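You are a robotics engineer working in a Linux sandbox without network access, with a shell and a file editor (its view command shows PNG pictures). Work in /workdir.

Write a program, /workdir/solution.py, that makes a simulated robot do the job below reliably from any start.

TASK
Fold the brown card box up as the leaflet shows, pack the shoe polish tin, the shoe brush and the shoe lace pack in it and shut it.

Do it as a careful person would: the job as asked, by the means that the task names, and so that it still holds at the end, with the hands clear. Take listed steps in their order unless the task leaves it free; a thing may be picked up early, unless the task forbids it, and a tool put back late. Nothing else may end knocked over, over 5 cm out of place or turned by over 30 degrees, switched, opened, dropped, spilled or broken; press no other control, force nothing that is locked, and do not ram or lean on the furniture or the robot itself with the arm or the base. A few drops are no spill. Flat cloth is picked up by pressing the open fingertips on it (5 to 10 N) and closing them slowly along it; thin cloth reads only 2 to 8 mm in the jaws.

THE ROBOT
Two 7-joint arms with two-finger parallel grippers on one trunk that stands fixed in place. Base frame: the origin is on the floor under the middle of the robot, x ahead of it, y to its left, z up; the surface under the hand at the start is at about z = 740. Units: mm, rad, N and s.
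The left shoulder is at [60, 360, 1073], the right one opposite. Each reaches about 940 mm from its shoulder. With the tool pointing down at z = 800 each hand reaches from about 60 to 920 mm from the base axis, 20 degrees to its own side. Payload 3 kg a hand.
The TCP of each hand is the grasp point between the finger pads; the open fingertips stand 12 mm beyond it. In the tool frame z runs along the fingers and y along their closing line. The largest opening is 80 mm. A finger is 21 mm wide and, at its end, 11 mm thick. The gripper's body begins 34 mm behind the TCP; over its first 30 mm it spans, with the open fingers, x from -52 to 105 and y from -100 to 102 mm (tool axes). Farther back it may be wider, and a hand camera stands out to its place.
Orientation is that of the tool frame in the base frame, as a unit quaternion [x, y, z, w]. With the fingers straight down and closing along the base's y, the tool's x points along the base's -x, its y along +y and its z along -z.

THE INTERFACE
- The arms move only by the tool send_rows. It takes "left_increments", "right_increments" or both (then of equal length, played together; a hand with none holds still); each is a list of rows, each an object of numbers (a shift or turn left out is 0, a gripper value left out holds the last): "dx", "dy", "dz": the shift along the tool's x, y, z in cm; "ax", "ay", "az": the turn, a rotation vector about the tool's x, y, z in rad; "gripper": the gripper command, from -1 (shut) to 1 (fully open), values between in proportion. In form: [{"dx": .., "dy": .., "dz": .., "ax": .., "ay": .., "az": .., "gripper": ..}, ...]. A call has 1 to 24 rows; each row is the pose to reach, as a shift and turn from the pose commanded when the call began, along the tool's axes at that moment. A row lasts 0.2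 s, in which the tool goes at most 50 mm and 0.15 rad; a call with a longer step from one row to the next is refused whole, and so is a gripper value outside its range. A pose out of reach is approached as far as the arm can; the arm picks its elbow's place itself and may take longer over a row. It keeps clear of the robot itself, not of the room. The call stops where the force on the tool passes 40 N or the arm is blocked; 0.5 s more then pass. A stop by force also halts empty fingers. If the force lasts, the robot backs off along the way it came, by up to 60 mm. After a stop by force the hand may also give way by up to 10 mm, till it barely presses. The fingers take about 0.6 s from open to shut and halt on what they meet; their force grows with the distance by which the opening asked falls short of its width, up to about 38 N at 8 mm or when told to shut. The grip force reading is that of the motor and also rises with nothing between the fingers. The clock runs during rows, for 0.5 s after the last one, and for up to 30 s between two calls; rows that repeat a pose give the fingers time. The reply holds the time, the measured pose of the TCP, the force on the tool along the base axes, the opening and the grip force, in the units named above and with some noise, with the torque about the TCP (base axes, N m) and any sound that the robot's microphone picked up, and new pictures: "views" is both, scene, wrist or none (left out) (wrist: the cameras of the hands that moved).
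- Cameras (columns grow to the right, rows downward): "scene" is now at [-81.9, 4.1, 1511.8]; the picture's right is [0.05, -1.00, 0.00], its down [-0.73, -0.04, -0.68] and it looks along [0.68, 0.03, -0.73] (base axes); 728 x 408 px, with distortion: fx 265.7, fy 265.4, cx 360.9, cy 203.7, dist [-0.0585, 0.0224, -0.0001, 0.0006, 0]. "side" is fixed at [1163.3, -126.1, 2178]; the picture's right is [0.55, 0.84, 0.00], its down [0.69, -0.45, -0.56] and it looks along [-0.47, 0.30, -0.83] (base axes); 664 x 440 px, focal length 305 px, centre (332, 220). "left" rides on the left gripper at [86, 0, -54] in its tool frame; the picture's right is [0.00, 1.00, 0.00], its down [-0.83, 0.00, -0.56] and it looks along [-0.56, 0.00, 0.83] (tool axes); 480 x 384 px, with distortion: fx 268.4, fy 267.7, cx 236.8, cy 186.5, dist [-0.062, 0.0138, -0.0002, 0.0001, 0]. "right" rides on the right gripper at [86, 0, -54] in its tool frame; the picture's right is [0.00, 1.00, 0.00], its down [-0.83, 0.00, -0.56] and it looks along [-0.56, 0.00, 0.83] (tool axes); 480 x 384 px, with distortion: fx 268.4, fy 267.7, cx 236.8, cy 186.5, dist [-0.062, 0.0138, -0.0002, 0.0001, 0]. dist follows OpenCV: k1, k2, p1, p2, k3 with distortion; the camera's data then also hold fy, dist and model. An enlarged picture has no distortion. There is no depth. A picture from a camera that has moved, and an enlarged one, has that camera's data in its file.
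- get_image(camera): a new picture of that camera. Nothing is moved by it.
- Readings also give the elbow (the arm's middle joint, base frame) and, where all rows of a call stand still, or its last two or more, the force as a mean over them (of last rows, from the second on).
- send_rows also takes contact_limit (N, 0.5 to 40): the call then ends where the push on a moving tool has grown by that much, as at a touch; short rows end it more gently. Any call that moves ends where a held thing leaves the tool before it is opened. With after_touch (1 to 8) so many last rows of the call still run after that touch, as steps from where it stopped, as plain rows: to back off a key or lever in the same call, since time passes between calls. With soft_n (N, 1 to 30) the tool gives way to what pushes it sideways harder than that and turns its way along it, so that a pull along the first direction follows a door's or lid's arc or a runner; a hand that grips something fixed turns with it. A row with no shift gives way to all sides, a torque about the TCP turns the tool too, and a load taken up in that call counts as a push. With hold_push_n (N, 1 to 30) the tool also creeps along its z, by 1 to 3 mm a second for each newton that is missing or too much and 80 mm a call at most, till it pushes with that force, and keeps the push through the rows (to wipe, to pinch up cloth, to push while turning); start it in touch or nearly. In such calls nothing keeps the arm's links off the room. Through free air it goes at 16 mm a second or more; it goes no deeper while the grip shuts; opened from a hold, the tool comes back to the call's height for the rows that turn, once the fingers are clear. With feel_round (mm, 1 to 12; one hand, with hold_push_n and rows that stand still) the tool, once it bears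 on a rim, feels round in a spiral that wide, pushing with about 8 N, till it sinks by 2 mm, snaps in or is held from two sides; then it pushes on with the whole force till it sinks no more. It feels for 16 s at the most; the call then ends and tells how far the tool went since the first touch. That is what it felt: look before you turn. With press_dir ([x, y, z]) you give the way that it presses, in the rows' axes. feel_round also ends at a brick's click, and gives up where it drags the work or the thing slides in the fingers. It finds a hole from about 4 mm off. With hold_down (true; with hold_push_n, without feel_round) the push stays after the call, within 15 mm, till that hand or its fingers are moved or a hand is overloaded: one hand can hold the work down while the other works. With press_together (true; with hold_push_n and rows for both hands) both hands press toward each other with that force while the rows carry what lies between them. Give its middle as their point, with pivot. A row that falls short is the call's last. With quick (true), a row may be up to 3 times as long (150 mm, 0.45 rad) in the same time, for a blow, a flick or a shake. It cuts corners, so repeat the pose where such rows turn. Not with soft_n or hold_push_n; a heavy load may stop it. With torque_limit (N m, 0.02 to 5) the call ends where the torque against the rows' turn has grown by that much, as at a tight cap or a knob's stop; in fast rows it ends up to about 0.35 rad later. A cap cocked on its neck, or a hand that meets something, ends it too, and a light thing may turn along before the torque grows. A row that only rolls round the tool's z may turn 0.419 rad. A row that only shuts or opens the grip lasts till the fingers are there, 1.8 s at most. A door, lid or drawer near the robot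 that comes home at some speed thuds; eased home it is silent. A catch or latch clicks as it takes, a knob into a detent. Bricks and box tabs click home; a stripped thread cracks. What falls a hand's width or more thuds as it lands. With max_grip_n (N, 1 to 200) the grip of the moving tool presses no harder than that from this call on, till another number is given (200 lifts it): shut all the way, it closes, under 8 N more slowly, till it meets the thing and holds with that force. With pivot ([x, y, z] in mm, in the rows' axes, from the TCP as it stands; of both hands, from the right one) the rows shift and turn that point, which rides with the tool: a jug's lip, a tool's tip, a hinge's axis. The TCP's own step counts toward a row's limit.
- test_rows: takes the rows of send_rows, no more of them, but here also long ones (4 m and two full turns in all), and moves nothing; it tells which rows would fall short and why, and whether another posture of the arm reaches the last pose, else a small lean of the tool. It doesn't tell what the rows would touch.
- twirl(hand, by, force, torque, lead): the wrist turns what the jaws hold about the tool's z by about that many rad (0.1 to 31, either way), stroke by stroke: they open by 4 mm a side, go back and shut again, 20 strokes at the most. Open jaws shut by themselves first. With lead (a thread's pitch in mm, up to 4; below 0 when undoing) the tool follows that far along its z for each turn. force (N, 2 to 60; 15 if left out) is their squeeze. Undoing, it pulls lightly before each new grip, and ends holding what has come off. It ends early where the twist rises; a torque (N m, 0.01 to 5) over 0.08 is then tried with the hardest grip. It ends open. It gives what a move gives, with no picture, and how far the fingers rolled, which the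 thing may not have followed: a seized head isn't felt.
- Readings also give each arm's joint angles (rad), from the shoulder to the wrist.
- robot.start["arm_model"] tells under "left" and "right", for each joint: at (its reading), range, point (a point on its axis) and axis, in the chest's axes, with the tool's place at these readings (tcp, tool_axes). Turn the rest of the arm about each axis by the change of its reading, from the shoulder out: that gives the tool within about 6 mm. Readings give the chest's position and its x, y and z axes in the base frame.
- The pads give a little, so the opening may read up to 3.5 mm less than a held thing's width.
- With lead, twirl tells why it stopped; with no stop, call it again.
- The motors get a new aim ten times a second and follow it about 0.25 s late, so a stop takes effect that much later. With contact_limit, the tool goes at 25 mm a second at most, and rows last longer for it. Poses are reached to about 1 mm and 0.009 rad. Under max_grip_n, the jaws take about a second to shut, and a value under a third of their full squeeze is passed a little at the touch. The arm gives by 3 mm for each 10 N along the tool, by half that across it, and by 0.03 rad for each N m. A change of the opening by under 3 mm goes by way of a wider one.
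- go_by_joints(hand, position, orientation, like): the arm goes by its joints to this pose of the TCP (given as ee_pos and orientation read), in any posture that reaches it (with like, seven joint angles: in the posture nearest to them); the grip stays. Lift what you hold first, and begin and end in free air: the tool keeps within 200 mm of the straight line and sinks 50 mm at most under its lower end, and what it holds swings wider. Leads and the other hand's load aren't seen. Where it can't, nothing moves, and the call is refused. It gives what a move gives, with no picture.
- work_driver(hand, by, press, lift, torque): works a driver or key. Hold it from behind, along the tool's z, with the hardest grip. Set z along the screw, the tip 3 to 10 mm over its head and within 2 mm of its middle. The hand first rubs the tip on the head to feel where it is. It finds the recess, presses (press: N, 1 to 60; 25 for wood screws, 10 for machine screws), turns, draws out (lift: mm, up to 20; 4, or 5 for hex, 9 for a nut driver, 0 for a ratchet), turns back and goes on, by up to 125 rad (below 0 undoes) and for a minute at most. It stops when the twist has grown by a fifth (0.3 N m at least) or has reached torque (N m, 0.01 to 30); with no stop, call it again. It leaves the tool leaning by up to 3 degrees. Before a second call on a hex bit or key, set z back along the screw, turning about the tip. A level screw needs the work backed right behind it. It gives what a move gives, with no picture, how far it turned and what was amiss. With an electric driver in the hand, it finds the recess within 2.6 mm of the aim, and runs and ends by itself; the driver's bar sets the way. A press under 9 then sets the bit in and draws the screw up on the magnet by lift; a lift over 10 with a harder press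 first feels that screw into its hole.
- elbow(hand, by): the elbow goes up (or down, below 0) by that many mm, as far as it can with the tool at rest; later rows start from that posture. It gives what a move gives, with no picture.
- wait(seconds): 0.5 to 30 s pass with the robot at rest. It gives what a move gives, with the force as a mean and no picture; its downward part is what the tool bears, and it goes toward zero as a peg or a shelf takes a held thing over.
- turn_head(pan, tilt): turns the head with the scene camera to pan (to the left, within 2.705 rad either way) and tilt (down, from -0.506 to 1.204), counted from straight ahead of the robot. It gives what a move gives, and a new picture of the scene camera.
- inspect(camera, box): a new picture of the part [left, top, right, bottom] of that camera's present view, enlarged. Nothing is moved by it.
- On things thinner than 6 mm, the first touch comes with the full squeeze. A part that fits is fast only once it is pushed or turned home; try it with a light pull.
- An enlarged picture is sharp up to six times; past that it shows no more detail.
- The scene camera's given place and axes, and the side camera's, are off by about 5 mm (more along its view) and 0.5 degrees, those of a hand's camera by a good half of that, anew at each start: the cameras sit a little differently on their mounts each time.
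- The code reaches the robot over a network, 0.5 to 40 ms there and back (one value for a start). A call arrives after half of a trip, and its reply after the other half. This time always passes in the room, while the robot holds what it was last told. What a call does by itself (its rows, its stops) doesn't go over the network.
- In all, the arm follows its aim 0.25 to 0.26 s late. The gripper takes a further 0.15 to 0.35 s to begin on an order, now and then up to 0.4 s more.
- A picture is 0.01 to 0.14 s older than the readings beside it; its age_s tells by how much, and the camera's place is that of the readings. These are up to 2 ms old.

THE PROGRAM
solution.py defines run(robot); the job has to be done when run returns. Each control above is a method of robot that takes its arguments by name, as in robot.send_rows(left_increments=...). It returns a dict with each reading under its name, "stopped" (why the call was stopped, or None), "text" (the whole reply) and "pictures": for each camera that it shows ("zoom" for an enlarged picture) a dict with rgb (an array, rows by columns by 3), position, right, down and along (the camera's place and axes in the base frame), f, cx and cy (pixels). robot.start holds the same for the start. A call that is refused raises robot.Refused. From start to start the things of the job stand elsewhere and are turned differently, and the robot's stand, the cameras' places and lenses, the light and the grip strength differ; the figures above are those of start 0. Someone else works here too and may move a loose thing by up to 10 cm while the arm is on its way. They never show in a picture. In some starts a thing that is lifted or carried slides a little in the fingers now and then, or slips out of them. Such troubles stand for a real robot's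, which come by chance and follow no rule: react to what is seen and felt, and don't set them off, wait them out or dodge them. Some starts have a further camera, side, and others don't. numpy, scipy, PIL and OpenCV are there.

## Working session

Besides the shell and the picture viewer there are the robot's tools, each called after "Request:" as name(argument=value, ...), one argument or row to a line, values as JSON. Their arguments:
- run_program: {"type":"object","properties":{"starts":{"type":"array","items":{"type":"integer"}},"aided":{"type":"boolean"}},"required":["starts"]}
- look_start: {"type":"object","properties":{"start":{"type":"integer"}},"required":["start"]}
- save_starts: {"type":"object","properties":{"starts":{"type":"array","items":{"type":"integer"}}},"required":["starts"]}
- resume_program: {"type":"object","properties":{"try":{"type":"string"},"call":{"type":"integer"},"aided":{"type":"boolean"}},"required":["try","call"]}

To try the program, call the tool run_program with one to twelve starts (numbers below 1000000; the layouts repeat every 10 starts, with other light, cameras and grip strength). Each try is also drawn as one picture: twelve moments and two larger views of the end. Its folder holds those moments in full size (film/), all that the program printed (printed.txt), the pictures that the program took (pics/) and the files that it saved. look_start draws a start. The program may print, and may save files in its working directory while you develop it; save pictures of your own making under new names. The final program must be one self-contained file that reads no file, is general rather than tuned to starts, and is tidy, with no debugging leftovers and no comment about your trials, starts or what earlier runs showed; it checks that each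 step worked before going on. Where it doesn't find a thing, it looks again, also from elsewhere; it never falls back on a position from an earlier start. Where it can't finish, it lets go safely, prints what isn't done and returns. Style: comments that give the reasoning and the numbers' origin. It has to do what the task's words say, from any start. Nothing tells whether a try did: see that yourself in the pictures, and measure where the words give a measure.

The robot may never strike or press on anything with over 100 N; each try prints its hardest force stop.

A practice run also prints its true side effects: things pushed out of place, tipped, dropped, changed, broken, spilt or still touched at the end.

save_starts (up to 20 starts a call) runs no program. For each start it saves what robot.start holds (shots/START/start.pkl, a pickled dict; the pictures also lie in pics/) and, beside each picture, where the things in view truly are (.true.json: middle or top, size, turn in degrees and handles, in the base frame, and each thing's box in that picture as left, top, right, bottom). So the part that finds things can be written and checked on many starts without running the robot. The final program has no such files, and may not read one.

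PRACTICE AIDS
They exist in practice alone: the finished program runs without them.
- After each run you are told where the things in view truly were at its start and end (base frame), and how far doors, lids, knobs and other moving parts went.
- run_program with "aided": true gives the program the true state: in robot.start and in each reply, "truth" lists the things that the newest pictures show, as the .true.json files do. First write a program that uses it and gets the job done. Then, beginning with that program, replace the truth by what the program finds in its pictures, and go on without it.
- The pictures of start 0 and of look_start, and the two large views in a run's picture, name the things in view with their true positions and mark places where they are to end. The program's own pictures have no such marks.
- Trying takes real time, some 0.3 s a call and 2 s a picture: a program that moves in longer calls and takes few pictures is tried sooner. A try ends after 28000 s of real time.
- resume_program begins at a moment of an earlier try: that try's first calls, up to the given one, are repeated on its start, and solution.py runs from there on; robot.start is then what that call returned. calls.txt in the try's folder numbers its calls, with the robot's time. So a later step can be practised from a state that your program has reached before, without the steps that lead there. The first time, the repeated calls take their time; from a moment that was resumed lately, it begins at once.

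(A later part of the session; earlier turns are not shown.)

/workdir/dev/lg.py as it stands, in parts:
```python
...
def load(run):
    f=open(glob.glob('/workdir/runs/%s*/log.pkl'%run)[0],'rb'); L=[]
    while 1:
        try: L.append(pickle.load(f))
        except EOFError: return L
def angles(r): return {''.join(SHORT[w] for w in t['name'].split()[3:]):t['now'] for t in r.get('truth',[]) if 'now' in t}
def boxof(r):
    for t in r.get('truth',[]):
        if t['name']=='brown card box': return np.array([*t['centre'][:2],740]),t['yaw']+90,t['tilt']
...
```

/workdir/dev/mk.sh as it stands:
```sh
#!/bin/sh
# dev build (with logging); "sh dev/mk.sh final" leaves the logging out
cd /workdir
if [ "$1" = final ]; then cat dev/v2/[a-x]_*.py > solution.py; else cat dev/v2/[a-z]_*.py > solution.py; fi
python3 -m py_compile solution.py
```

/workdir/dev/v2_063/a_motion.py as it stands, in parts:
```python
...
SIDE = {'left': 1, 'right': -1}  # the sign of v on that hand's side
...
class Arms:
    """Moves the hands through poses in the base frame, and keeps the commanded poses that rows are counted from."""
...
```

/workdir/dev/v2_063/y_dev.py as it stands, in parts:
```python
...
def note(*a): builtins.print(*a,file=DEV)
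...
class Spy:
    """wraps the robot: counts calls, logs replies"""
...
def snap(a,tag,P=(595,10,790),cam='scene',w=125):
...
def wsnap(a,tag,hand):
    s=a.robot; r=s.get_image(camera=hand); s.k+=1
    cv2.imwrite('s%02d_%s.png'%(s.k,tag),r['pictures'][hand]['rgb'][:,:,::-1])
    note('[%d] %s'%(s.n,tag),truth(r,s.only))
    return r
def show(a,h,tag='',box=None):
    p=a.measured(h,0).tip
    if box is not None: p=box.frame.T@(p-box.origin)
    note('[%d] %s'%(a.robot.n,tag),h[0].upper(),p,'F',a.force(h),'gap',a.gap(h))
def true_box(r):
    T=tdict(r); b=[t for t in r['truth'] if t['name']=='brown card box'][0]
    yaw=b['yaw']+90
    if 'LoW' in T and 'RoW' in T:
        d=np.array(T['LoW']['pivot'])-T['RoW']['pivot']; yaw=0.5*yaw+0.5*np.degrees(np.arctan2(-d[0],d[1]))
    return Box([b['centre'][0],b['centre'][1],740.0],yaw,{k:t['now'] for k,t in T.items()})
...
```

```bash
cd /workdir && for s in 107 117 102; do python3 - <<EOF
import sys; sys.path.insert(0,'dev')
from lg import *
L=load('067_start$s'); p=0
for n,name,c,kw,r in L[-17:]:
    A=angles(r); b=boxof(r)
    tip=np.array(r['left_ee_pos'])+12*Rot.from_quat(r['left_orientation']).as_matrix()[:,2]
    print(n,'%.1f'%(r['time_s']-p),c[:2],len(kw.get('left_increments',[])),tip,np.round(r['left_contact_force'],1).tolist(),'g',r['left_finger_gap'],b and b[0][:2],{k:round(A[k]) for k in ('fW','bW','Lid','tuck') if k in A},(r['stopped'] or '')[:60]); p=r['time_s']
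EOF
echo; done
```

```text
249 587.6 ['check_flaps:4', 'shut_lid:5'] 0 [642.   9. 883.] [-0.1, 0.7, 1.6] g 37.6 [591.  12.] {'bW': 83, 'Lid': 0, 'tuck': 100} 
250 0.8 ['check_flaps:4', 'shut_lid:5'] 0 [642.   9. 883.] [0.5, 1.5, 1.8] g 37.6 [591.  12.] {'bW': 83, 'Lid': 0, 'tuck': 100} 
251 4.9 ['check_flaps:5', 'shut_lid:5'] 0 [642.   9. 883.] [-0.8, 0.5, 1.1] g 37.6 [591.  12.] {'bW': 83, 'Lid': 0, 'tuck': 100} 
252 1.3 ['side_look:2', 'recentred:3'] 0 [642.   9. 883.] [-0.7, -0.4, 1.5] g 37.6 [591.  12.] {'bW': 83, 'Lid': 0, 'tuck': 100} 
253 7.4 ['carry_lid:3', 'shut_lid:6'] 12 [594.   9. 851.] [0.2, -0.2, 0.7] g 37.4 [591.  11.] {'fW': 86, 'bW': 88, 'Lid': 31, 'tuck': 112} 
254 1.1 ['side_look:2', 'recentred:3'] 0 [594.   9. 851.] [-0.5, 0.4, 0.9] g 37.4 [591.  11.] {'fW': 86, 'bW': 88, 'Lid': 30, 'tuck': 112} 
255 3.1 ['carry_lid:3', 'shut_lid:10'] 8 [574.   9. 819.] [0.1, 0.7, 0.1] g 37.5 [592.  12.] {'fW': 86, 'bW': 88, 'Lid': 59, 'tuck': 116} 
256 1.1 ['carry_lid:3', 'shut_lid:10'] 3 [570.   9. 808.] [0.2, 0.8, 1.8] g 37.5 [593.  12.] {'fW': 86, 'bW': 88, 'Lid': 69, 'tuck': 112} 
257 1.3 ['carry_lid:3', 'shut_lid:12'] 4 [562.   8. 803.] [0.1, -0.3, 1.3] g 36.7 [591.  12.] {'fW': 86, 'bW': 89, 'Lid': 80, 'tuck': 95} 
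258 1.1 ['carry_lid:3', 'shut_lid:13'] 3 [561.   8. 797.] [-0.4, 0.2, -0.1] g 36.7 [590.  12.] {'fW': 86, 'bW': 89, 'Lid': 93, 'tuck': 86} 
259 1.9 ['press_lid:3', 'shut_lid:14'] 7 [561.   9. 796.] [-0.1, -0.1, 2.3] g 36.5 [590.  12.] {'fW': 86, 'bW': 89, 'Lid': 93, 'tuck': 86} 
260 1.9 ['press_lid:3', 'shut_lid:14'] 7 [561.   9. 796.] [-1.1, 2.0, 6.4] g 36.4 [590.  12.] {'fW': 86, 'bW': 89, 'Lid': 94, 'tuck': 86} 
261 4.5 ['press_lid:6', 'shut_lid:14'] 0 [562.   9. 796.] [-1.4, 0.9, 5.5] g 36.4 [590.  12.] {'fW': 86, 'bW': 89, 'Lid': 94, 'tuck': 86} 
262 2.5 ['press_lid:7', 'shut_lid:14'] 10 [561.   8. 834.] [0.2, -0.1, 0.2] g 36.9 [590.  12.] {'fW': 86, 'bW': 89, 'Lid': 94, 'tuck': 86} 
263 1.0 ['press_lid:8', 'shut_lid:14'] 2 [561.   8. 893.] [0.9, 0.3, -0.7] g 36.9 [590.  12.] {'fW': 86, 'Lid': 94, 'tuck': 86} 
264 1.7 ['is_shut:3', 'shut_lid:15'] 6 [568. 223. 890.] [0.1, 0.4, 0.7] g 0.1 [590.  12.] {} 
265 1.1 ['side_look:2', 'is_shut:4'] 0 [568. 223. 891.] [-0.4, 0.4, 0.5] g 0.1 [590.  12.] {} 

248 588.6 ['check_flaps:4', 'shut_lid:5'] 0 [649.  11. 883.] [-0.9, 0.8, 1.3] g 36.8 [599.  16.] {'bW': 84, 'Lid': 0, 'tuck': 100} 
249 0.8 ['check_flaps:4', 'shut_lid:5'] 0 [649.  11. 883.] [-0.7, 1.0, 1.0] g 36.8 [599.  16.] {'bW': 84, 'Lid': 0, 'tuck': 100} 
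250 4.9 ['check_flaps:5', 'shut_lid:5'] 0 [649.  10. 883.] [-0.5, 0.5, 0.5] g 36.8 [600.  16.] {'bW': 84, 'Lid': 0, 'tuck': 100} 
251 1.3 ['side_look:2', 'recentred:3'] 0 [649.  11. 883.] [0.1, 0.8, 1.6] g 36.8 [600.  16.] {'bW': 84, 'Lid': 0, 'tuck': 100} 
252 6.5 ['carry_lid:3', 'shut_lid:6'] 12 [603.  10. 852.] [0.7, 0.4, 0.6] g 37.1 [600.  15.] {'fW': 86, 'bW': 88, 'Lid': 30, 'tuck': 112} 
253 1.1 ['side_look:2', 'recentred:3'] 0 [603.  10. 852.] [-0.4, -0.4, 4.2] g 37.1 [600.  15.] {'fW': 86, 'bW': 88, 'Lid': 30, 'tuck': 112} 
254 2.4 ['carry_lid:3', 'shut_lid:10'] 8 [584.  11. 820.] [-0.5, 1.5, 1.5] g 37.2 [602.  16.] {'fW': 86, 'bW': 88, 'Lid': 60, 'tuck': 114} 
255 1.1 ['carry_lid:3', 'shut_lid:10'] 3 [579.   9. 808.] [-0.9, 0.2, 1.1] g 37.1 [603.  15.] {'fW': 86, 'bW': 88, 'Lid': 70, 'tuck': 110} 
256 1.3 ['carry_lid:3', 'shut_lid:12'] 4 [571.  10. 802.] [1.0, -0.4, 1.3] g 36.8 [601.  15.] {'fW': 86, 'bW': 88, 'Lid': 82, 'tuck': 94} 
257 1.1 ['carry_lid:3', 'shut_lid:13'] 3 [569.  10. 798.] [-0.1, 0.2, 0.5] g 36.7 [601.  15.] {'fW': 86, 'bW': 88, 'Lid': 93, 'tuck': 86} 
258 2.0 ['press_lid:3', 'shut_lid:14'] 7 [569.  10. 796.] [-1.1, 0.3, 2.9] g 36.5 [601.  15.] {'fW': 86, 'bW': 88, 'Lid': 94, 'tuck': 85} 
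259 1.9 ['press_lid:3', 'shut_lid:14'] 7 [570.  10. 796.] [-1.7, 1.1, 7.2] g 36.5 [602.  15.] {'fW': 86, 'bW': 88, 'Lid': 94, 'tuck': 85} 
260 4.5 ['press_lid:6', 'shut_lid:14'] 0 [570.  10. 796.] [-2.2, 1.1, 6.4] g 36.5 [602.  15.] {'fW': 86, 'bW': 88, 'Lid': 94, 'tuck': 85} 
261 2.5 ['press_lid:7', 'shut_lid:14'] 10 [570.   9. 833.] [0.0, 0.2, -0.3] g 36.9 [602.  15.] {'fW': 86, 'bW': 88, 'Lid': 94, 'tuck': 85} 
262 1.0 ['press_lid:8', 'shut_lid:14'] 2 [571.   8. 891.] [-0.1, -0.6, 0.3] g 36.9 [602.  15.] {'fW': 86, 'Lid': 94, 'tuck': 85} 
263 1.7 ['is_shut:3', 'shut_lid:15'] 6 [576. 227. 889.] [-0.1, -0.5, 0.7] g 0.0 [602.  15.] {} 
264 1.1 ['side_look:2', 'is_shut:4'] 0 [576. 227. 889.] [-1.1, 0.7, -0.1] g 0.0 [602.  15.] {} 

256 612.2 ['check_flaps:4', 'shut_lid:5'] 0 [644.  -2. 883.] [0.1, 0.7, 2.8] g 36.9 [594.  -1.] {'bW': 84, 'Lid': 0, 'tuck': 101} 
257 0.8 ['check_flaps:4', 'shut_lid:5'] 0 [644.  -2. 883.] [0.4, 0.9, 2.0] g 36.9 [594.  -1.] {'bW': 84, 'Lid': 0, 'tuck': 101} 
258 4.9 ['check_flaps:5', 'shut_lid:5'] 0 [644.  -2. 883.] [-0.2, -0.7, 1.3] g 36.7 [595.  -2.] {'bW': 84, 'Lid': 0, 'tuck': 101} 
259 1.3 ['side_look:2', 'recentred:3'] 0 [644.  -2. 883.] [0.4, 1.0, 2.1] g 37.1 [595.  -1.] {'bW': 84, 'Lid': 1, 'tuck': 101} 
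260 7.6 ['carry_lid:3', 'shut_lid:6'] 12 [600.  -3. 851.] [0.1, 1.7, 3.7] g 37.2 [595.  -2.] {'fW': 86, 'bW': 87, 'Lid': 31, 'tuck': 114} 
261 1.1 ['side_look:2', 'recentred:3'] 0 [600.  -3. 851.] [-0.7, -0.6, 2.0] g 37.0 [595.  -2.] {'fW': 86, 'bW': 87, 'Lid': 30, 'tuck': 114} 
262 2.7 ['carry_lid:3', 'shut_lid:10'] 8 [580.  -2. 819.] [0.5, 0.6, 1.7] g 37.4 [597.  -2.] {'fW': 86, 'bW': 88, 'Lid': 60, 'tuck': 115} 
263 1.1 ['carry_lid:3', 'shut_lid:10'] 3 [575.  -2. 808.] [-0.8, -0.6, 1.6] g 37.3 [597.  -1.] {'fW': 86, 'bW': 88, 'Lid': 69, 'tuck': 112} 
264 1.3 ['carry_lid:3', 'shut_lid:12'] 4 [567.  -4. 802.] [-1.1, -0.4, 2.1] g 36.7 [596.  -3.] {'fW': 86, 'bW': 90, 'Lid': 80, 'tuck': 95} 
265 1.1 ['carry_lid:3', 'shut_lid:13'] 3 [565.  -4. 798.] [-1.1, 0.5, -0.4] g 36.7 [595.  -2.] {'fW': 86, 'bW': 90, 'Lid': 92, 'tuck': 88} 
266 1.9 ['press_lid:3', 'shut_lid:14'] 7 [567.  -4. 797.] [-0.7, 1.8, 1.9] g 36.6 [596.  -3.] {'fW': 86, 'bW': 90, 'Lid': 93, 'tuck': 86} 
267 2.0 ['press_lid:3', 'shut_lid:14'] 7 [567.  -4. 796.] [0.0, 0.0, 6.1] g 36.6 [596.  -3.] {'fW': 86, 'bW': 90, 'Lid': 93, 'tuck': 86} 
268 4.5 ['press_lid:6', 'shut_lid:14'] 0 [567.  -4. 796.] [-0.2, 0.6, 5.6] g 36.6 [596.  -3.] {'fW': 86, 'bW': 90, 'Lid': 93, 'tuck': 86} 
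269 2.5 ['press_lid:7', 'shut_lid:14'] 10 [567.  -3. 834.] [0.1, -0.1, -0.1] g 36.5 [596.  -2.] {'fW': 86, 'bW': 90, 'Lid': 93, 'tuck': 86} 
270 0.9 ['press_lid:8', 'shut_lid:14'] 2 [567.  -4. 893.] [0.5, -0.1, -0.3] g 36.5 [596.  -2.] {'fW': 86, 'bW': 90, 'Lid': 93, 'tuck': 86} 
271 1.8 ['is_shut:3', 'shut_lid:15'] 6 [573. 211. 891.] [1.3, -0.2, -0.5] g 0.0 [596.  -2.] {} 
272 1.1 ['side_look:2', 'is_shut:4'] 0 [573. 211. 891.] [0.1, 0.0, -0.2] g 0.0 [596.  -2.] {} 
```

```bash
cd /workdir && awk '{printf "%d:%.1f%s ", $1, $2-p, ($4=="send_rows"?"":"w"); p=$2} END {print ""}' runs/066_start102/calls.txt | tr ' ' '\n' | tail -110 | tr '\n' ' '; ls runs/066_start102/pics | grep png | tail -14 | tr '\n' ' '; ls runs/066_start102/film
```

```text
133:0.9 134:1.5 135:3.1 136:2.9 137:2.8 138:2.5 139:2.5 140:2.5 141:2.5 142:2.5 143:2.5 144:2.0 145:2.1 146:1.5 147:1.7 148:4.0 149:7.9 150:1.3 151:1.1 152:3.5 153:1.3 154:0.9 155:1.3 156:0.9 157:3.3 158:0.7 159:1.5w 160:1.9 161:4.1 162:2.8 163:2.5 164:1.7 165:2.6 166:0.9 167:1.1 168:1.3 169:0.9 170:1.9 171:2.7 172:4.9 173:1.5 174:2.9 175:2.8 176:2.6 177:0.9 178:1.1 179:1.3 180:0.9 181:1.7 182:3.1 183:2.9 184:2.7 185:2.6 186:2.5 187:2.5 188:2.5 189:2.5 190:2.5 191:2.5 192:2.5 193:2.6 194:2.7 195:2.5 196:2.5 197:2.5 198:2.5 199:2.5 200:2.5 201:2.6 202:2.5 203:1.5 204:2.0 205:1.7 206:6.2 207:8.4 208:2.7 209:2.7 210:0.7 211:1.1 212:1.4 213:0.9 214:1.5 215:3.1 216:3.1 217:2.7 218:2.7 219:2.5 220:2.5 221:2.5 222:2.7 223:2.6 224:2.4 225:2.6 226:2.5 227:2.5 228:2.5 229:2.5 230:2.6 231:2.5 232:2.5 233:2.7 234:2.5 235:2.5 236:2.7 237:1.7 238:1.7 239:5.3 240:6.5 241:3.1  106_right.png 133_left.png 133_right.png 134_left.png 134_right.png 156_right.png 182_left.png 182_right.png 196_left.png 210_left.png 244_left.png 246_left.png 280_left.png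 281_left.png 00_0s.png
01_32s.png
02_60s.png
03_88s.png
04_116s.png
05_155s.png
06_195s.png
07_248s.png
08_316s.png
09_398s.png
10_497s.png
11_598s.png
```

```bash
cd /workdir && cat > dev/v2/z_run.py <<'EOF'

def run(robot):
    a=Arms(Spy(robot,0))
    note({k:v for k,v in robot.start.items() if k.startswith(('left_','right_','stopped','time','heard')) and 'joint' not in k})
    r=snap(a,'scene',w=70)
    b=true_box(r)
    note([(t['name'][5:],t['centre'],t['yaw'],t.get('size')) for t in r['truth'] if t['name'].startswith('shoe')])
    try: snap(a,'side',cam='side',w=60)
    except Exception as e: note(e)
    for h in SIDE: wsnap(a,h,h); show(a,h,box=b)
EOF
sh dev/mk.sh
```

```text
(no output)
```

Request:
resume_program(
  try="066_start107",
  call=258,
  aided=true,
)

```text
start 107: the program ran to its end; ended at 614 s after 6 calls; force stops 0; side effects: care box lid is still touched; picture: runs/068_start107/film.png
truly, at the start (base frame, mm): brown card box middle [633.0, -49.0, 741.0], turned -105.0 degrees; shoe polish tin middle [669.0, 330.0, 749.0], turned -91.0 degrees; brown card box inside top [637.0, -50.0, 742.0], turned -105.0 degrees; shoe brush middle [623.0, -312.0, 751.0], turned -101.0 degrees; shoe lace pack middle [736.0, -328.0, 749.0], turned -91.0 degrees; brown card box left front ear middle [588.0, 66.0, 741.0], turned to -0.0 degrees (shut 90.0, open 0.0); brown card box left inner wall middle [674.0, 109.0, 741.0], turned to -0.0 degrees (shut 90.0, open 0.0); brown card box left wall top middle [667.0, 82.0, 741.0], turned to -0.0 degrees (shut 90.0, open 0.0); brown card box left outer wall middle [660.0, 55.0, 741.0], turned to -0.0 degrees (shut 90.0, open 0.0); brown card box front wall middle [561.0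, -30.0, 741.0], turned to 0.0 degrees (shut 90.0, open 0.0); brown card box right inner wall middle [592.0, -206.0, 741.0], turned to -0.0 degrees (shut 90.0, open 0.0); brown card box right wall top middle [599.0, -180.0, 741.0], turned to -0.0 degrees (shut 90.0, open 0.0); brown card box right outer wall middle [606.0, -152.0, 741.0], turned to -0.0 degrees (shut 90.0, open 0.0); brown card box left back ear middle [729.0, 29.0, 741.0], turned to 0.0 degrees (shut 90.0, open 0.0); brown card box right front ear middle [538.0, -126.0, 741.0], turned to -0.0 degrees (shut 90.0, open 0.0); brown card box right back ear middle [679.0, -163.0, 741.0], turned to 0.0 degrees (shut 90.0, open 0.0)
truly, at the end (base frame, mm): brown card box middle [588.0, 10.0, 741.0], turned -89.0 degrees; brown card box inside top [592.0, 10.0, 742.0], turned -89.0 degrees; brown card box tuck flap middle [541.0, 9.0, 787.0], turned to 97.2 degrees (shut 90.0, open 0.0); brown card box lid middle [588.0, 10.0, 801.0], turned to 78.5 degrees (shut 90.0, open 0.0); brown card box front wall middle [537.0, 9.0, 767.0], turned to 85.2 degrees (shut 90.0, open 0.0); brown card box right lid wing middle [585.0, -63.0, 783.0], turned to 88.5 degrees (shut 90.0, open 0.0); brown card box right wall top middle [589.0, -69.0, 794.0], turned to 78.3 degrees (shut 90.0, open 0.0); brown card box left lid wing middle [583.0, 83.0, 783.0], turned to 88.5 degrees (shut 90.0, open 0.0); brown card box right front ear middle [559.0, -69.0, 767.0], turned to 89.4 degrees (shut 90.0, open 0.0); brown card box left wall top middle [587.0, 88.0, 793.0], turned to 89.6 degrees (shut 90.0, open 0.0); brown card box right inner wall middle [589.0, -66.0, 769.0], turned to 100.8 degrees (shut 90.0, open 0.0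); brown card box left front ear middle [557.0, 88.0, 767.0], turned to 89.4 degrees (shut 90.0, open 0.0); brown card box back wall middle [636.0, 10.0, 767.0], turned to 91.5 degrees (shut 90.0, open 0.0); brown card box right outer wall middle [589.0, -71.0, 767.0], turned to 89.6 degrees (shut 90.0, open 0.0); brown card box left outer wall middle [587.0, 91.0, 767.0], turned to 89.5 degrees (shut 90.0, open 0.0); leaflet middle [1003.0, -124.0, 873.0], turned -92.0 degrees
truly, parts that move: brown card box left front ear turns from 90 (shut) to 0 (open) degrees: -0 at the start, -2.5 to 156.3 on the way, 89.4 at the end; brown card box left inner wall turns from 90 (shut) to 0 (open) degrees: -0 at the start, -0 to 109.2 on the way, 89.6 at the end; brown card box left wall top turns from 90 (shut) to 0 (open) degrees: -0 at the start, -0.2 to 91.4 on the way, 89.6 at the end; brown card box left outer wall turns from 90 (shut) to 0 (open) degrees: -0 at the start, -2.2 to 90.7 on the way, 89.5 at the end; brown card box front wall turns from 90 (shut) to 0 (open) degrees: 0 at the start, 0 to 138.6 on the way, 85.2 at the end; brown card box right inner wall turns from 90 (shut) to 0 (open) degrees: -0 at the start, -0 to 114.8 on the way, 100.8 at the end; brown card box right wall top turns from 90 (shut) to 0 (open) degrees: -0 at the start, -0.4 to 83.8 on the way, 78.3 at the end; brown card box right outer wall turns from 90 (shut) to 0 (open) degrees: -0 at the start, -2.2 to 91.2 on the way, 89.6 at the end
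```

Request:
resume_program(
  try="066_start102",
  call=186,
  aided=true,
)

```text
start 102: the program ran to its end; ended at 450 s after 6 calls; force stops 1, the hardest at 42 N; side effects: care box front is still touched; care box left side is still touched; care box left roll is still touched; care box left inner is still touched; picture: runs/069_start102/film.png
truly, at the start (base frame, mm): brown card box middle [638.0, 65.0, 741.0], turned -61.0 degrees; shoe polish tin middle [667.0, 319.0, 749.0], turned -68.0 degrees; brown card box inside top [642.0, 67.0, 742.0], turned -61.0 degrees; shoe brush middle [610.0, -318.0, 751.0], turned -91.0 degrees; shoe lace pack middle [732.0, -312.0, 749.0], turned -77.0 degrees; brown card box left inner wall middle [558.0, 207.0, 741.0], turned to -0.0 degrees (shut 90.0, open 0.0); brown card box left wall top middle [572.0, 183.0, 741.0], turned to -0.0 degrees (shut 90.0, open 0.0); brown card box left outer wall middle [586.0, 158.0, 741.0], turned to -0.0 degrees (shut 90.0, open 0.0); brown card box left back ear middle [653.0, 187.0, 741.0], turned to 0.0 degrees (shut 90.0, open 0.0); brown card box left front ear middle [526.0, 116.0, 741.0], turned to -0.0 degrees (shut 90.0, open 0.0); brown card box left lid wing middle [723.0, 218.0, 741.0], turned to 0.0 degrees (shut 90.0, open 0.0); brown card box right front ear middle [623.0, -57.0, 741.0], turned to -0.0 degrees (shut 90.0, open 0.0); brown card box back wall middle [703.0, 102.0, 741.0], turned to -0.0 degrees (shut 90.0, open 0.0); brown card box lid middle [767.0, 138.0, 741.0], turned to -0.0 degrees (shut 90.0, open 0.0); brown card box front wall middle [574.0, 29.0, 741.0], turned to 0.0 degrees (shut 90.0, open 0.0); brown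 card box right inner wall middle [718.0, -77.0, 741.0], turned to -0.0 degrees (shut 90.0, open 0.0)
truly, at the end (base frame, mm): brown card box middle [593.0, -2.0, 741.0], turned -89.0 degrees; shoe polish tin middle [667.0, 319.0, 749.0], turned -68.0 degrees; brown card box inside top [597.0, -2.0, 742.0], turned -89.0 degrees; shoe brush middle [610.0, -318.0, 751.0], turned -91.0 degrees; shoe lace pack middle [732.0, -312.0, 749.0], turned -77.0 degrees; brown card box left outer wall middle [592.0, 79.0, 767.0], turned to 89.5 degrees (shut 90.0, open 0.0); brown card box left inner wall middle [592.0, 75.0, 768.0], turned to 89.9 degrees (shut 90.0, open 0.0); brown card box left front ear middle [562.0, 76.0, 767.0], turned to 89.4 degrees (shut 90.0, open 0.0); brown card box right front ear middle [565.0, -81.0, 767.0], turned to 89.4 degrees (shut 90.0, open 0.0); brown card box left back ear middle [622.0, 77.0, 767.0], turned to 89.3 degrees (shut 90.0, open 0.0); brown card box right wall top middle [595.0, -81.0, 793.0], turned to 87.4 degrees (shut 90.0, open 0.0); brown card box right inner wall middle [595.0, -78.0, 768.0], turned to 91.8 degrees (shut 90.0, open 0.0); brown card box right outer wall middle [595.0, -83.0, 767.0], turned to 89.4 degrees (shut 90.0, open 0.0); brown card box front wall middle [543.0, -3.0, 767.0], turned to 85.8 degrees (shut 90.0, open 0.0); brown card box back wall middle [645.0, -1.0, 767.0], turned to 83.5 degrees (shut 90.0, open 0.0); brown card box left lid wing middle [652.0, 91.0, 841.0], turned to -1.2 degrees (shut 90.0, open 0.0)
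truly, parts that move: brown card box left inner wall turns from 90 (shut) to 0 (open) degrees: -0 at the start, -0 to 107.6 on the way, 89.9 at the end; brown card box left wall top turns from 90 (shut) to 0 (open) degrees: -0 at the start, -0.4 to 91.6 on the way, 90.6 at the end; brown card box left outer wall turns from 90 (shut) to 0 (open) degrees: -0 at the start, -2.7 to 90.6 on the way, 89.5 at the end; brown card box left back ear turns from 90 (shut) to 0 (open) degrees: 0 at the start, -3.7 to 153.7 on the way, 89.3 at the end; brown card box left front ear turns from 90 (shut) to 0 (open) degrees: -0 at the start, -6 to 155 on the way, 89.4 at the end; brown card box left lid wing turns from 90 (shut) to 0 (open) degrees: 0 at the start, -1.4 to 0.3 on the way, -1.2 at the end; brown card box right front ear turns from 90 (shut) to 0 (open) degrees: -0 at the start, -6 to 156.9 on the way, 89.4 at the end; brown card box back wall turns from 90 (shut) to 0 (open) degrees: -0 at the start, -0 to 83.5 on the way, 83.5 at the end
```

```bash
cd /workdir && cat runs/068_start107/dev.txt runs/069_start102/dev.txt; python3 -c "
import cv2,numpy as np,glob
rows=[]
for d in ('068_start107','069_start102'):
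    f=sorted(glob.glob('runs/%s/s0*.png'%d)); print(f)
    rows.append(np.hstack([cv2.resize(cv2.imread(x),(480,340)) for x in f]))
cv2.imwrite('/tmp/a.png',np.vstack(rows))
"
```

```text
{'stopped': None, 'time_s': 614.0, 'left_ee_pos': [554.9, 7.2, 814.0], 'left_orientation': [0.702, 0.709, 0.049, 0.049], 'left_contact_force': [1.0, 0.2, 2.0], 'left_torque': [-0.02, -0.01, 0.02], 'left_finger_gap': 37.0, 'left_finger_force': 0.2, 'left_elbow': [258.8, 232.8, 1301.3], 'right_ee_pos': [663.5, -168.4, 854.1], 'right_orientation': [0.575, 0.537, 0.404, -0.466], 'right_contact_force': [0.3, 0.0, 0.5], 'right_torque': [-0.01, 0.03, 0.04], 'right_finger_gap': 80.1, 'right_finger_force': 0.0, 'right_elbow': [334.4, -372.1, 1243.6]}
[2] scene box[588, 10, 741] y1 t0 LLidw=88 LWt=90 LfE=89 Lid=78 RLidw=88 RWt=78 RfE=89 RiW=101 bW=92 fW=85 tuck=97
[('polish tin', [591.0, 48.0, 751.0], -98.0, [50.0, 50.0, 19.0]), ('brush', [585.0, -36.0, 753.0], -175.0, [80.0, 26.0, 23.0]), ('lace pack', [583.0, 0.0, 751.0], -180.0, [60.0, 30.0, 18.0])]
[4] side box[588, 10, 741] y1 t0 LLidw=88 LWt=90 LfE=89 Lid=78 RLidw=88 RWt=78 RfE=89 RiW=101 bW=92 fW=85 tuck=97
[5] left box[588, 10, 741] y1 t0 LLidw=88 LWt=90 LfE=89 LiW=90 Lid=78 RLidw=88 RWt=78 RfE=89 RiW=101 bW=92 fW=85 tuck=97
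[5]  L [-31.5  -2.2  62.1] F [1.  0.2 2. ] gap 37.0
[6] right box[588, 10, 741] y1 t0 LLidw=88 LWt=90 LfE=89 Lid=78 LoW=90 RLidw=88 RWt=78 RfE=89 RiW=101 RoW=90 bW=92 fW=85 tuck=97
[6]  R [  72.1 -168.   111.2] F [0.3 0.  0.5] gap 80.1
{'stopped': None, 'time_s': 449.4, 'left_ee_pos': [582.1, 76.8, 759.9], 'left_orientation': [-0.014, 1.0, -0.003, 0.002], 'left_contact_force': [0.3, -3.2, 7.1], 'left_mean force': [-0.05, -3.01, 6.46], 'left_torque': [0.1, 0.08, -0.02], 'left_finger_gap': 6.7, 'left_finger_force': 4.0, 'left_elbow': [247.6, 172.6, 1259.6], 'right_ee_pos': [542.6, -60.2, 786.5], 'right_orientation': [0.698, -0.674, -0.147, -0.194], 'right_contact_force': [-0.1, 1.5, 3.9], 'right_mean force': [-0.19, 1.52, 3.55], 'right_torque': [0.0, 0.01, 0.12], 'right_finger_gap': 1.6, 'right_finger_force': 26.2, 'right_elbow': [330.6, -393.5, 1258.7]}
[2] scene box[593, -2, 741] y1 t0 LWt=91 LbE=89 LfE=89 LiW=90 LoW=90 RWt=87 RbE=89 RfE=89 RiW=92 RoW=89 fW=86
[('polish tin', [667.0, 319.0, 749.0], -68.0, [50.0, 50.0, 19.0]), ('brush', [610.0, -318.0, 751.0], -91.0, [80.0, 26.0, 23.0]), ('lace pack', [732.0, -312.0, 749.0], -77.0, [60.0, 30.0, 18.0])]
[4] side box[593, -2, 741] y1 t0 LWt=91 LbE=89 LfE=89 LiW=90 LoW=90 RWt=87 RbE=89 RfE=89 RiW=92 RoW=89 fW=86
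[5] left box[593, -2, 741] y1 t0 LbE=89 LfE=89 LiW=90 LoW=90 RWt=87 RbE=89 RfE=89 RiW=92 RoW=89 bW=84 fW=86
[5]  L [-9.4 78.9  7.9] F [-0.1 -3.   6.5] gap 6.7
[6] right box[593, -2, 741] y1 t0 LLidw=-1 LbE=89 LfE=89 LiW=90 LoW=90 RWt=87 RfE=89 RiW=92 RoW=89 bW=84 fW=86
[6]  R [-50.7 -51.7  35.9] F [-0.2  1.5  3.5] gap 1.6
['runs/068_start107/s01_scene.png', 'runs/068_start107/s02_side.png', 'runs/068_start107/s03_left.png', 'runs/068_start107/s04_right.png']
['runs/069_start102/s01_scene.png', 'runs/069_start102/s02_side.png', 'runs/069_start102/s03_left.png', 'runs/069_start102/s04_right.png']
```

View /tmp/a.png

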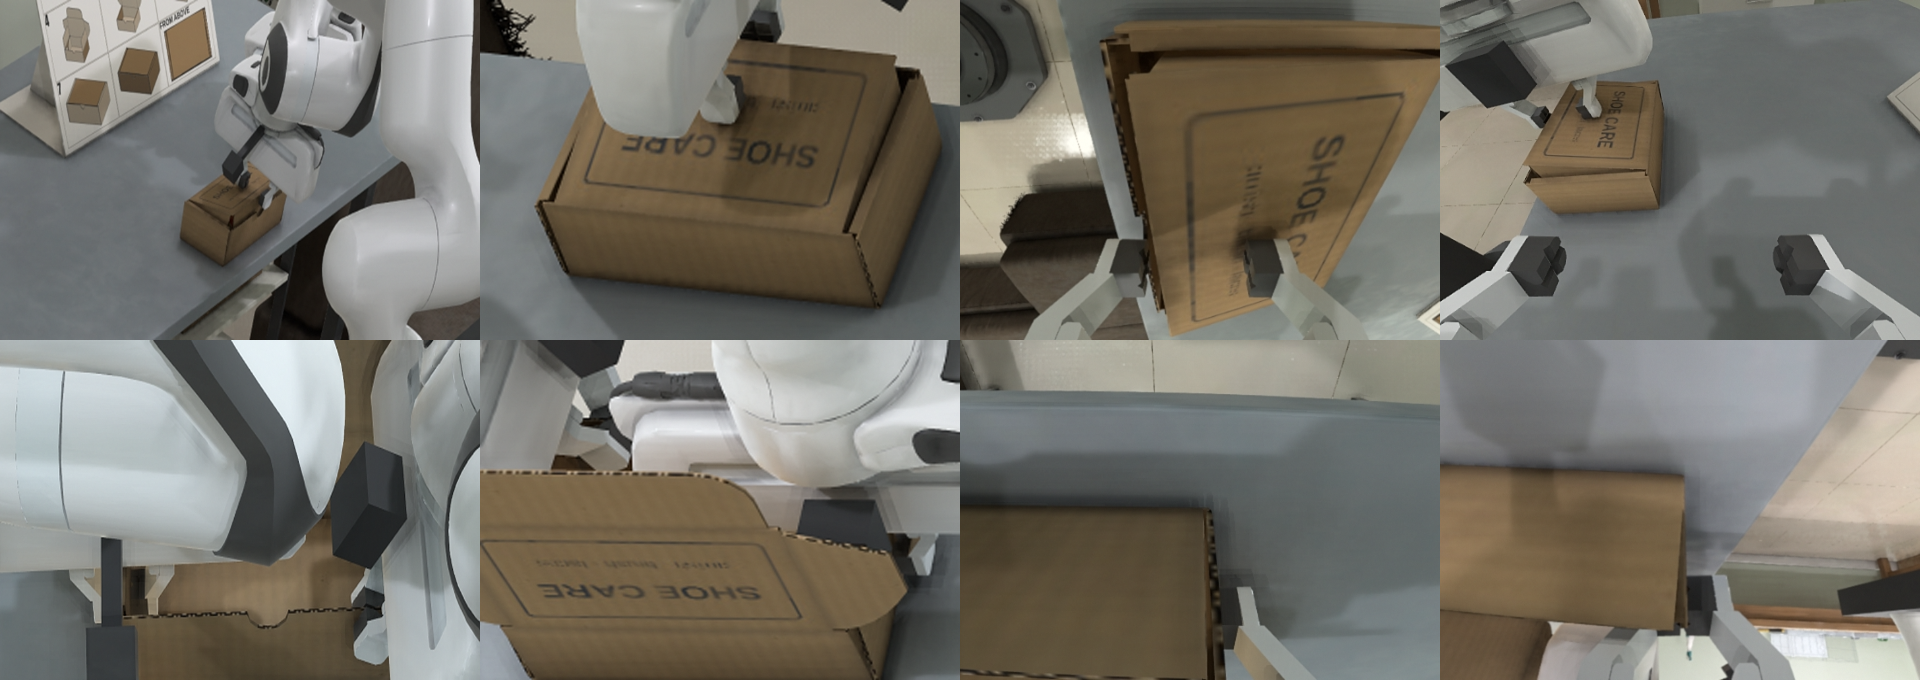

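```bash
cd /workdir && python3 - <<EOF
import sys; sys.path.insert(0,'dev')
from lg import *
L=load('067_start102'); p=0
for n,name,c,kw,r in L:
    dt=r['time_s']-p; p=r['time_s']
    if c and any(x.startswith(('roll_in','leave_front')) for x in c):
        A=angles(r); h='left' if 'left_increments' in kw else 'right'
        tip=np.array(r[h+'_ee_pos'])+12*Rot.from_quat(r[h+'_orientation']).as_matrix()[:,2]
        print(n,'%.1f'%dt,c[0],h[0],tip,np.round(r[h+'_contact_force'],0).tolist(),'g',r[h+'_finger_gap'],{k:round(A[k]) for k in (h[0].upper()+x for x in('oW','Wt','iW')) if k in A},(r['stopped'] or '')[:60],r.get('heard') or '')
EOF
awk '{printf "%d:%.1f%s ", $1, $2-p, ($4=="send_rows"?"":"w"); p=$2} END {print ""}' runs/066_start102/calls.txt | tr ' ' '\n' | sed -n '120,146p' | tr '\n' ' '
```

```text
126 2.6 roll_over:5 r [ 589. -211.  795.] [0.0, -0.0, 1.0] g 34.2 {'RoW': 46, 'RWt': 0, 'RiW': 1}  
127 2.5 roll_over:6 r [ 586. -110.  817.] [0.0, 0.0, 1.0] g 33.9 {'RoW': 83, 'RWt': 12, 'RiW': 4}  
128 2.0 roll_over:7 r [586. -75. 801.] [1.0, 0.0, 1.0] g 33.9 {'RoW': 91, 'RWt': 49, 'RiW': 12}  
129 2.7 roll_over:13 r [586. -68. 766.] [0.0, -0.0, -0.0] g 34.2 {'RoW': 89, 'RWt': 72, 'RiW': 65}  
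130 0.9 roll_over:14 r [585. -70. 766.] [-0.0, 1.0, 1.0] g 34.1 {'RoW': 88, 'RWt': 72, 'RiW': 67}  
131 1.1 roll_over:15 r [586. -72. 767.] [2.0, -3.0, 2.0] g 23.0 {'RoW': 91, 'RWt': 70, 'RiW': 79}  
132 1.3 roll_over:16 r [586. -75. 752.] [-0.0, 1.0, 1.0] g 22.5 {'RoW': 89, 'RWt': 68, 'RiW': 94}  
133 0.9 roll_over:17 r [586. -79. 752.] [-1.0, 1.0, 0.0] g 22.5 {'RoW': 89, 'RWt': 68, 'RiW': 100}  
134 1.8 latch:4 r [586. -80. 752.] [0.0, -3.0, 1.0] g 6.1 {'RoW': 90, 'RWt': 68, 'RiW': 112}  
135 3.1 latch:7 r [588. -78. 747.] [-5.0, -11.0, 24.0] g 7.1 {'RoW': 90, 'RWt': 68, 'RiW': 111}  
136 3.1 latch:14 r [589. -78. 746.] [1.0, -6.0, 24.0] g 6.8 {'RoW': 90, 'RWt': 74, 'RiW': 106}  
137 2.9 latch:14 r [589. -78. 746.] [-0.0, -4.0, 28.0] g 6.7 {'RoW': 90, 'RWt': 78, 'RiW': 102}  
138 2.5 latch:14 r [589. -78. 746.] [0.0, -4.0, 30.0] g 6.5 {'RoW': 90, 'RWt': 82, 'RiW': 98}  
139 2.7 latch:14 r [589. -78. 746.] [0.0, -2.0, 28.0] g 6.5 {'RoW': 90, 'RWt': 87, 'RiW': 94}  
140 2.5 latch:14 r [589. -78. 746.] [-2.0, -2.0, 27.0] g 6.5 {'RoW': 90, 'RWt': 88, 'RiW': 92}  click
141 2.4 latch:17 r [589. -79. 748.] [-1.0, -0.0, 2.0] g 40.7 {'RoW': 89, 'RWt': 86, 'RiW': 93}  
142 2.7 latch:18 r [ 520. -181.  830.] [-0.0, -1.0, -1.0] g 40.7 {'RWt': 86}  
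143 0.9 leave_front:2 l [538.  49. 775.] [0.0, 0.0, 1.0] g 29.8 {'LoW': 1, 'LWt': 1, 'LiW': 0}  
144 1.5 leave_front:3 l [521. 189. 818.] [0.0, 0.0, 0.0] g 29.8 {'LoW': 1, 'LWt': 1, 'LiW': 0}  
159 2.8 roll_over:5 l [581. 207. 794.] [-0.0, -0.0, 1.0] g 34.0 {'LoW': 44, 'LWt': 0, 'LiW': 1}  
160 2.7 roll_over:6 l [583. 105. 816.] [0.0, 0.0, 0.0] g 34.0 {'LoW': 82, 'LWt': 15, 'LiW': 4}  
161 1.7 roll_over:7 l [585.  69. 801.] [-0.0, 1.0, -0.0] g 33.7 {'LoW': 91, 'LWt': 49, 'LiW': 12}  
162 2.1 roll_over:13 l [585.  64. 766.] [1.0, 2.0, 3.0] g 34.3 {'LoW': 90, 'LWt': 91, 'LiW': 47}  
163 0.9 roll_over:14 l [585.  64. 765.] [0.0, 0.0, 1.0] g 34.3 {'LoW': 90, 'LWt': 91, 'LiW': 48}  
164 1.1 roll_over:15 l [585.  66. 765.] [0.0, 4.0, 0.0] g 23.2 {'LoW': 91, 'LWt': 91, 'LiW': 59}  
165 1.3 roll_over:16 l [584.  70. 753.] [-0.0, -1.0, 0.0] g 22.0 {'LoW': 90, 'LWt': 92, 'LiW': 69}  
166 0.9 roll_over:17 l [584.  74. 752.] [0.0, -2.0, -0.0] g 22.4 {'LoW': 89, 'LWt': 92, 'LiW': 74}  
167 1.9 latch:4 l [585.  75. 753.] [0.0, 3.0, 2.0] g 6.1 {'LoW': 90, 'LWt': 74, 'LiW': 106}  
168 3.1 latch:7 l [587.  73. 748.] [-6.0, 10.0, 28.0] g 6.3 {'LoW': 90, 'LWt': 91, 'LiW': 90}  click
169 2.5 latch:17 l [586.  75. 748.] [1.0, -0.0, -0.0] g 40.3 {'LoW': 89, 'LWt': 90, 'LiW': 89}  
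170 1.7 latch:18 l [513. 175. 831.] [0.0, -0.0, -0.0] g 40.3 {'LWt': 90}  
171 1.1 leave_front:2 r [542. -54. 775.] [0.0, -0.0, 0.0] g 29.9 {'RoW': 89, 'RWt': 86, 'RiW': 93}  
172 1.9 leave_front:3 r [ 527. -195.  819.] [0.0, 0.0, 0.0] g 29.9 {'RoW': 89, 'RWt': 86, 'RiW': 93}  
120:1.0 121:3.3 122:0.8 123:1.5w 124:1.7 125:4.1 126:3.0 127:2.5 128:2.1 129:3.3 130:1.5 131:1.1 132:1.3 133:0.9 134:1.5 135:3.1 136:2.9 137:2.8 138:2.5 139:2.5 140:2.5 141:2.5 142:2.5 143:2.5 144:2.0 145:2.1 146:1.5 
```

```bash
cd /workdir && cat dev/v2/p_pack.py; sed -n '/^def achieve/,/^def [a-z_]*(/p;/^def look/,/^def [a-z_]*(/p;/^def withdraw/,/^def [a-z_]*(/p;/^def way_out/,/^def [a-z_]*(/p' dev/v2/k_look.py
```

```text
# --------------------------------------------------------------------------------------------------------- packing

# Each thing's length and width, its berth (u, v), the fingertips' height over its underside, their height as they
# let go, and the stroke (from v to v) that first clears the berth. The fingers' roots reach the side walls with the
# pads at v = +-46, so tin and brush are set down nearer to the middle and pushed out to 40 and -46. That leaves room
# for the lace pack but not for the fingers beside it: they stop just over the brush (25), with 17 mm left to drop.
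Thing = namedtuple('Thing', 'length width u v grip release stroke')
THINGS = {'tin': Thing(50, 50, -3, 12, 10, 13.5, None),
          'brush': Thing(80, 26, 2, -31, 9, 12.5, (-30, 2)),
          'lace pack': Thing(60, 30, 0, -9, 8, 27.5, (0, -20))}
ROOM = 195  # a thing nearer to the box's middle than this would bring the gripper's body down on the side wall


def find(arms, box, name):
    """Where the thing is: by the newest pictures, else from over the box, else from over each side of the table."""
    def tours():
        yield arms.views()
        for u, v, h, yaw in ((-45, 125, 170, 0), (0, 300, 200, 0), (130, 260, 200, -90)):
            yield arms.visit(**{hand: [station(box, hand), box.pose(u, v * s, h, yaw * s, gap=80)]
                                for hand, s in SIDE.items()})
    for views in tours():
        for view in views:
            place = spot(view, box, name)
            if place is not None:
                return place
    raise Failure('the %s is not to be seen' % name)


def slide(arms, box, by):
    """Takes the box by its front wall and slides it this far to the left."""
    holder, goal = 'left' if by > 0 else 'right', Box(box.point(0, by), box.yaw, box.angles)
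    take_front(arms, box, holder)
    arms.move(10, **{holder: front_pinch(goal, holder, 86)})
    leave_front(arms, goal, holder)
    return look(arms, goal)


def make_room(arms, box, hand, start, end):
    """Pushes the thing that went in last toward its side wall with the shut fingers, unless they land on something.
    They go 4 mm below the tin's top; 3 mm deeper, the gripper's body would bear on the walls and drag the box."""
    def at(v, h):
        return box.pose(-3, v, h, 0, (0, -3 * SIDE[hand]))
    arms.move(**{hand: [at(start, 100), at(start, 75)]})
    arms.move(15, **{hand: at(start, 34)})
    if arms.attempt(5, contact_limit=5, **{hand: at(start, 17)}):
        arms.move(4, **{hand: [at(end, 17)] * 3 + [at((start + end) / 2, 20)]})
    return rise_and_look(arms, box, hand)


def rise_and_look(arms, box, hand):
    """Takes the hand straight up out of the box, opens it to clear its camera's view, and measures the box's place."""
    above = arms.raised(hand, TABLE + 100 - arms.aim[hand].tip[2])
    arms.move(20, max_grip_n=200, **{hand: above})
    found, share = locate(arms.visit(**{hand: above._replace(gap=80)}), box)
    return found if share > LIKELY else look(arms, box)


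def pick(arms, box, hand, name, place):
    """Grips the thing across its width, after a look from close by in case it has been moved. The hand goes into
    the box at u = -3, clear of the lid, so it takes the thing as far off its middle as the berth is from there."""
    s, thing = SIDE[hand], THINGS[name]

    def over(h, gap):
        yaw = box.yaw if name == 'tin' else (place[2] + 90 + 60 * s) % 180 - 90 - 60 * s
        return Pose(np.r_[place[:2] - (3 + thing.u) * ray(yaw), TABLE + h], yaw, np.zeros(2), gap)
    arms.move(**{hand: station(box, hand, gap=80)})
    for _ in range(4):
        place, before = spot(arms.visit(**{hand: over(70, 80)})[0], box, name), place
        if place is None or abs(box.local(place)[1]) < ROOM - 10:
            return False
        if np.linalg.norm(place[:2] - before[:2]) < 10:
            break
    arms.move(15, **{hand: over(32, thing.width + 20)})
    if arms.attempt(5, contact_limit=5, **{hand: over(thing.grip, thing.width + 20)}):
        if arms.grip(hand, 0, max_grip_n=20) > thing.width - 12:  # a thing on its side is up to 12 narrower
            return True
    arms.grip(hand, thing.width + 20, max_grip_n=200)
    arms.move(**{hand: arms.raised(hand, 60)})
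    return False


def put_in(arms, box, hand, name):
    """Carries the thing low over the table, so that it can't fall far, lifts it over the wall and sets it down.
    If it has slid in the fingers and meets a wall, it is tried 6 mm to either side, and at last taken back."""
    s, thing = SIDE[hand], THINGS[name]

    def at(h, u=-3):
        # The lean keeps the gripper's body, which is lower on the side of the other arm, off the far wall.
        return box.pose(u, thing.v, h, 0, (0, -3 * s if thing.v * s < 25 else 0))

    def carry(step, way, **options):
        """Tells whether the thing is still held."""
        arms.attempt(step, **{hand: way}, **options)
        return arms.gap(hand) > thing.width - 12 and not arms.lost_hold()
    way = [arms.aim[hand], arms.raised(hand, 34), box.pose(-8, 205 * s, 43), box.pose(-8, 205 * s, 85), at(85)]
    held = carry(25, way[1:])
    for u in (-3, 3, -9):
        held = held and carry(12, [at(75, u), at(70, u)]) and carry(5, at(thing.release, u), contact_limit=5)
        if not held or arms.aim[hand].tip[2] < TABLE + 45:
            break
    else:
        if carry(25, way[:0:-1]):
            carry(5, way[0], contact_limit=5)
    arms.grip(hand, thing.width + 8)


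def fetch(arms, box, name, place):
    """One go at bringing the thing into the box, which ends with a new picture of it."""
    v = box.local(place)[1]
    hand = 'left' if v > 0 else 'right'
    s, other = SIDE[hand], OTHER[hand]
    if abs(v) < ROOM:
        return slide(arms, box, v - (ROOM + 10) * s)
    try:
        arms.move(**{hand: station(box, hand), other: [station(box, other), box.aside(station(box, other), -45 * s)]})
        if THINGS[name].stroke:
            box = make_room(arms, box, hand, *THINGS[name].stroke)
        if pick(arms, box, hand, name, place):
            put_in(arms, box, hand, name)
            return rise_and_look(arms, box, hand)
    except Stopped:
        withdraw(arms, box)
    return look(arms, box)


def pack(arms, box, name):
    for _ in range(7):
        place = find(arms, box, name)
        if box.holds(place):
            return box
        box = fetch(arms, box, name, place)
    raise Failure('the %s does not get into the box' % name)


def outermost(box, name, place):
    """How far from the box's middle the thing reaches toward a side wall."""
    thing, turned = THINGS[name], 0 if name == 'tin' else place[2] - box.yaw
    return abs(box.local(place)[1]) + (thing.length * abs(sind(turned)) + thing.width * abs(cosd(turned))) / 2


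def nudge(arms, box, place):
    """Draws a thing 18 mm from the side wall under the shut fingers, as near to that wall as their roots let them.
    The other hand stands against the far wall, or the box would come along."""
    u, v = box.local(place)
    hand = 'left' if v > 0 else 'right'
    s, other, u = SIDE[hand], OTHER[hand], np.clip(u, -20, 0)

    def stop(v):
        return box.pose(u, -v * s, 28, -90 * s, (0, 63 * s), 30)
    arms.move(**{hand: [station(box, hand), box.pose(u, 50 * s, 100), box.pose(u, 50 * s, 60)],
                 other: [station(box, other), station(box, other, 90, 40), stop(150)]})
    arms.move(10, **{other: stop(89)})
    arms.attempt(5, contact_limit=4, **{hand: box.pose(u, 50 * s, 14)})
    pressed = arms.raised(hand, -1.5)
    arms.attempt(3, **{hand: [pressed, box.aside(pressed, -18 * s)]})
    arms.move(20, **{hand: arms.raised(hand, 75), other: stop(170)})


def clear_sides(arms, box):
    """The wings come down 70 mm from the middle. A thing that has slipped farther out would be in their way."""
    for _ in range(4):
        box = look(arms, box, hinges=['back'])
        seen = [(name, spot(view, box, name)) for view in arms.views() for name in THINGS]
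        far = [place for name, place in seen
               if place is not None and box.holds(place) and outermost(box, name, place) > 69]
        if not far:
            break
        nudge(arms, box, far[0])
    else:
        box = look(arms, box)
    if abs(box.origin[1]) > 45:  # slid aside for a thing: back to where both hands reach the lid
        box = slide(arms, box, -box.origin[1])
    return box
def look(arms, box, angles=None, hinges=(), hands=SIDE, seen=()):
    """Looks at the box, which should have these angles by now, and measures its place, them and the hinges, in the
    new views and those just seen. In doubt it looks from the side too, and if it sees no box, anew from higher up."""
    angles = angles or {}
    box = box.bent(angles)
    out = 125 if len(hands) == 2 else 175  # half a gripper's length apart, and more from a hand that holds the card
    for height in (170, 240):
        views, seen = list(seen), ()
        for u, v, h, yaw in ((-45, out, height, 0), (-20, out + 45, height - 20, -90)):
            views += arms.visit(**{hand: [station(box, hand), box.pose(u, v * SIDE[hand], h, yaw * SIDE[hand])]
                                   for hand in hands})
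            found, share = locate(views, box, [*angles, *hinges])
            if share > SURE and all(abs(found.angle(hinge) - angle) < 7 for hinge, angle in angles.items()):
                break
        if share > LIKELY:
            return found
    raise Failure('the box is not to be seen, or is not shaped as it should be')


def way_out(arms, hand):
def way_out(arms, hand):
    """Opens the fingers a little, gives them time, and draws them back along themselves and then up."""
    loose = arms.aim[hand]._replace(gap=min(arms.gap(hand) + 16, 80))
    back = shifted(loose, -70 * axes(loose)[:, 2])
    return [loose] * 4 + [back, shifted(back, [0, 0, max(TABLE + 120 - back.tip[2], 0)])]


def withdraw(arms, box, hands=SIDE):
def withdraw(arms, box, hands=SIDE):
    """Takes the hands from wherever a move was stopped to their stations."""
    ways = {}
    for hand in hands:
        way, rest = way_out(arms, hand), station(box, hand)
        ways[hand] = way + [shifted(rest, [0, 0, way[-1].tip[2] - rest.tip[2]]), rest]
    arms.move(20, max_grip_n=200, **ways)


def achieve(arms, box, act, angles, least, hinges=(), hands=SIDE, prepare=None):
def achieve(arms, box, act, angles, least, hinges=(), hands=SIDE, prepare=None):
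    """Acts and looks till the creases in angles, which should come to rest at these, stand at more than least."""
    for _ in range(3):
        box = prepare(arms, box) if prepare else box
        try:
            act(arms, box)
        except Stopped:
            withdraw(arms, box, hands)
        box = look(arms, box, angles, hinges, hands, arms.views())
        if all(box.angle(hinge) > least for hinge in angles):
            return box
    raise Failure('the crease of the %s does not stay folded' % ' or the '.join(angles))


# ------------------------------------------------------------------------------------ the blank to the table's edge

OVERHANG = 74.0  # the edge lies this far before the base's middle: half of the front wall stands over it


def survey(arms):
```

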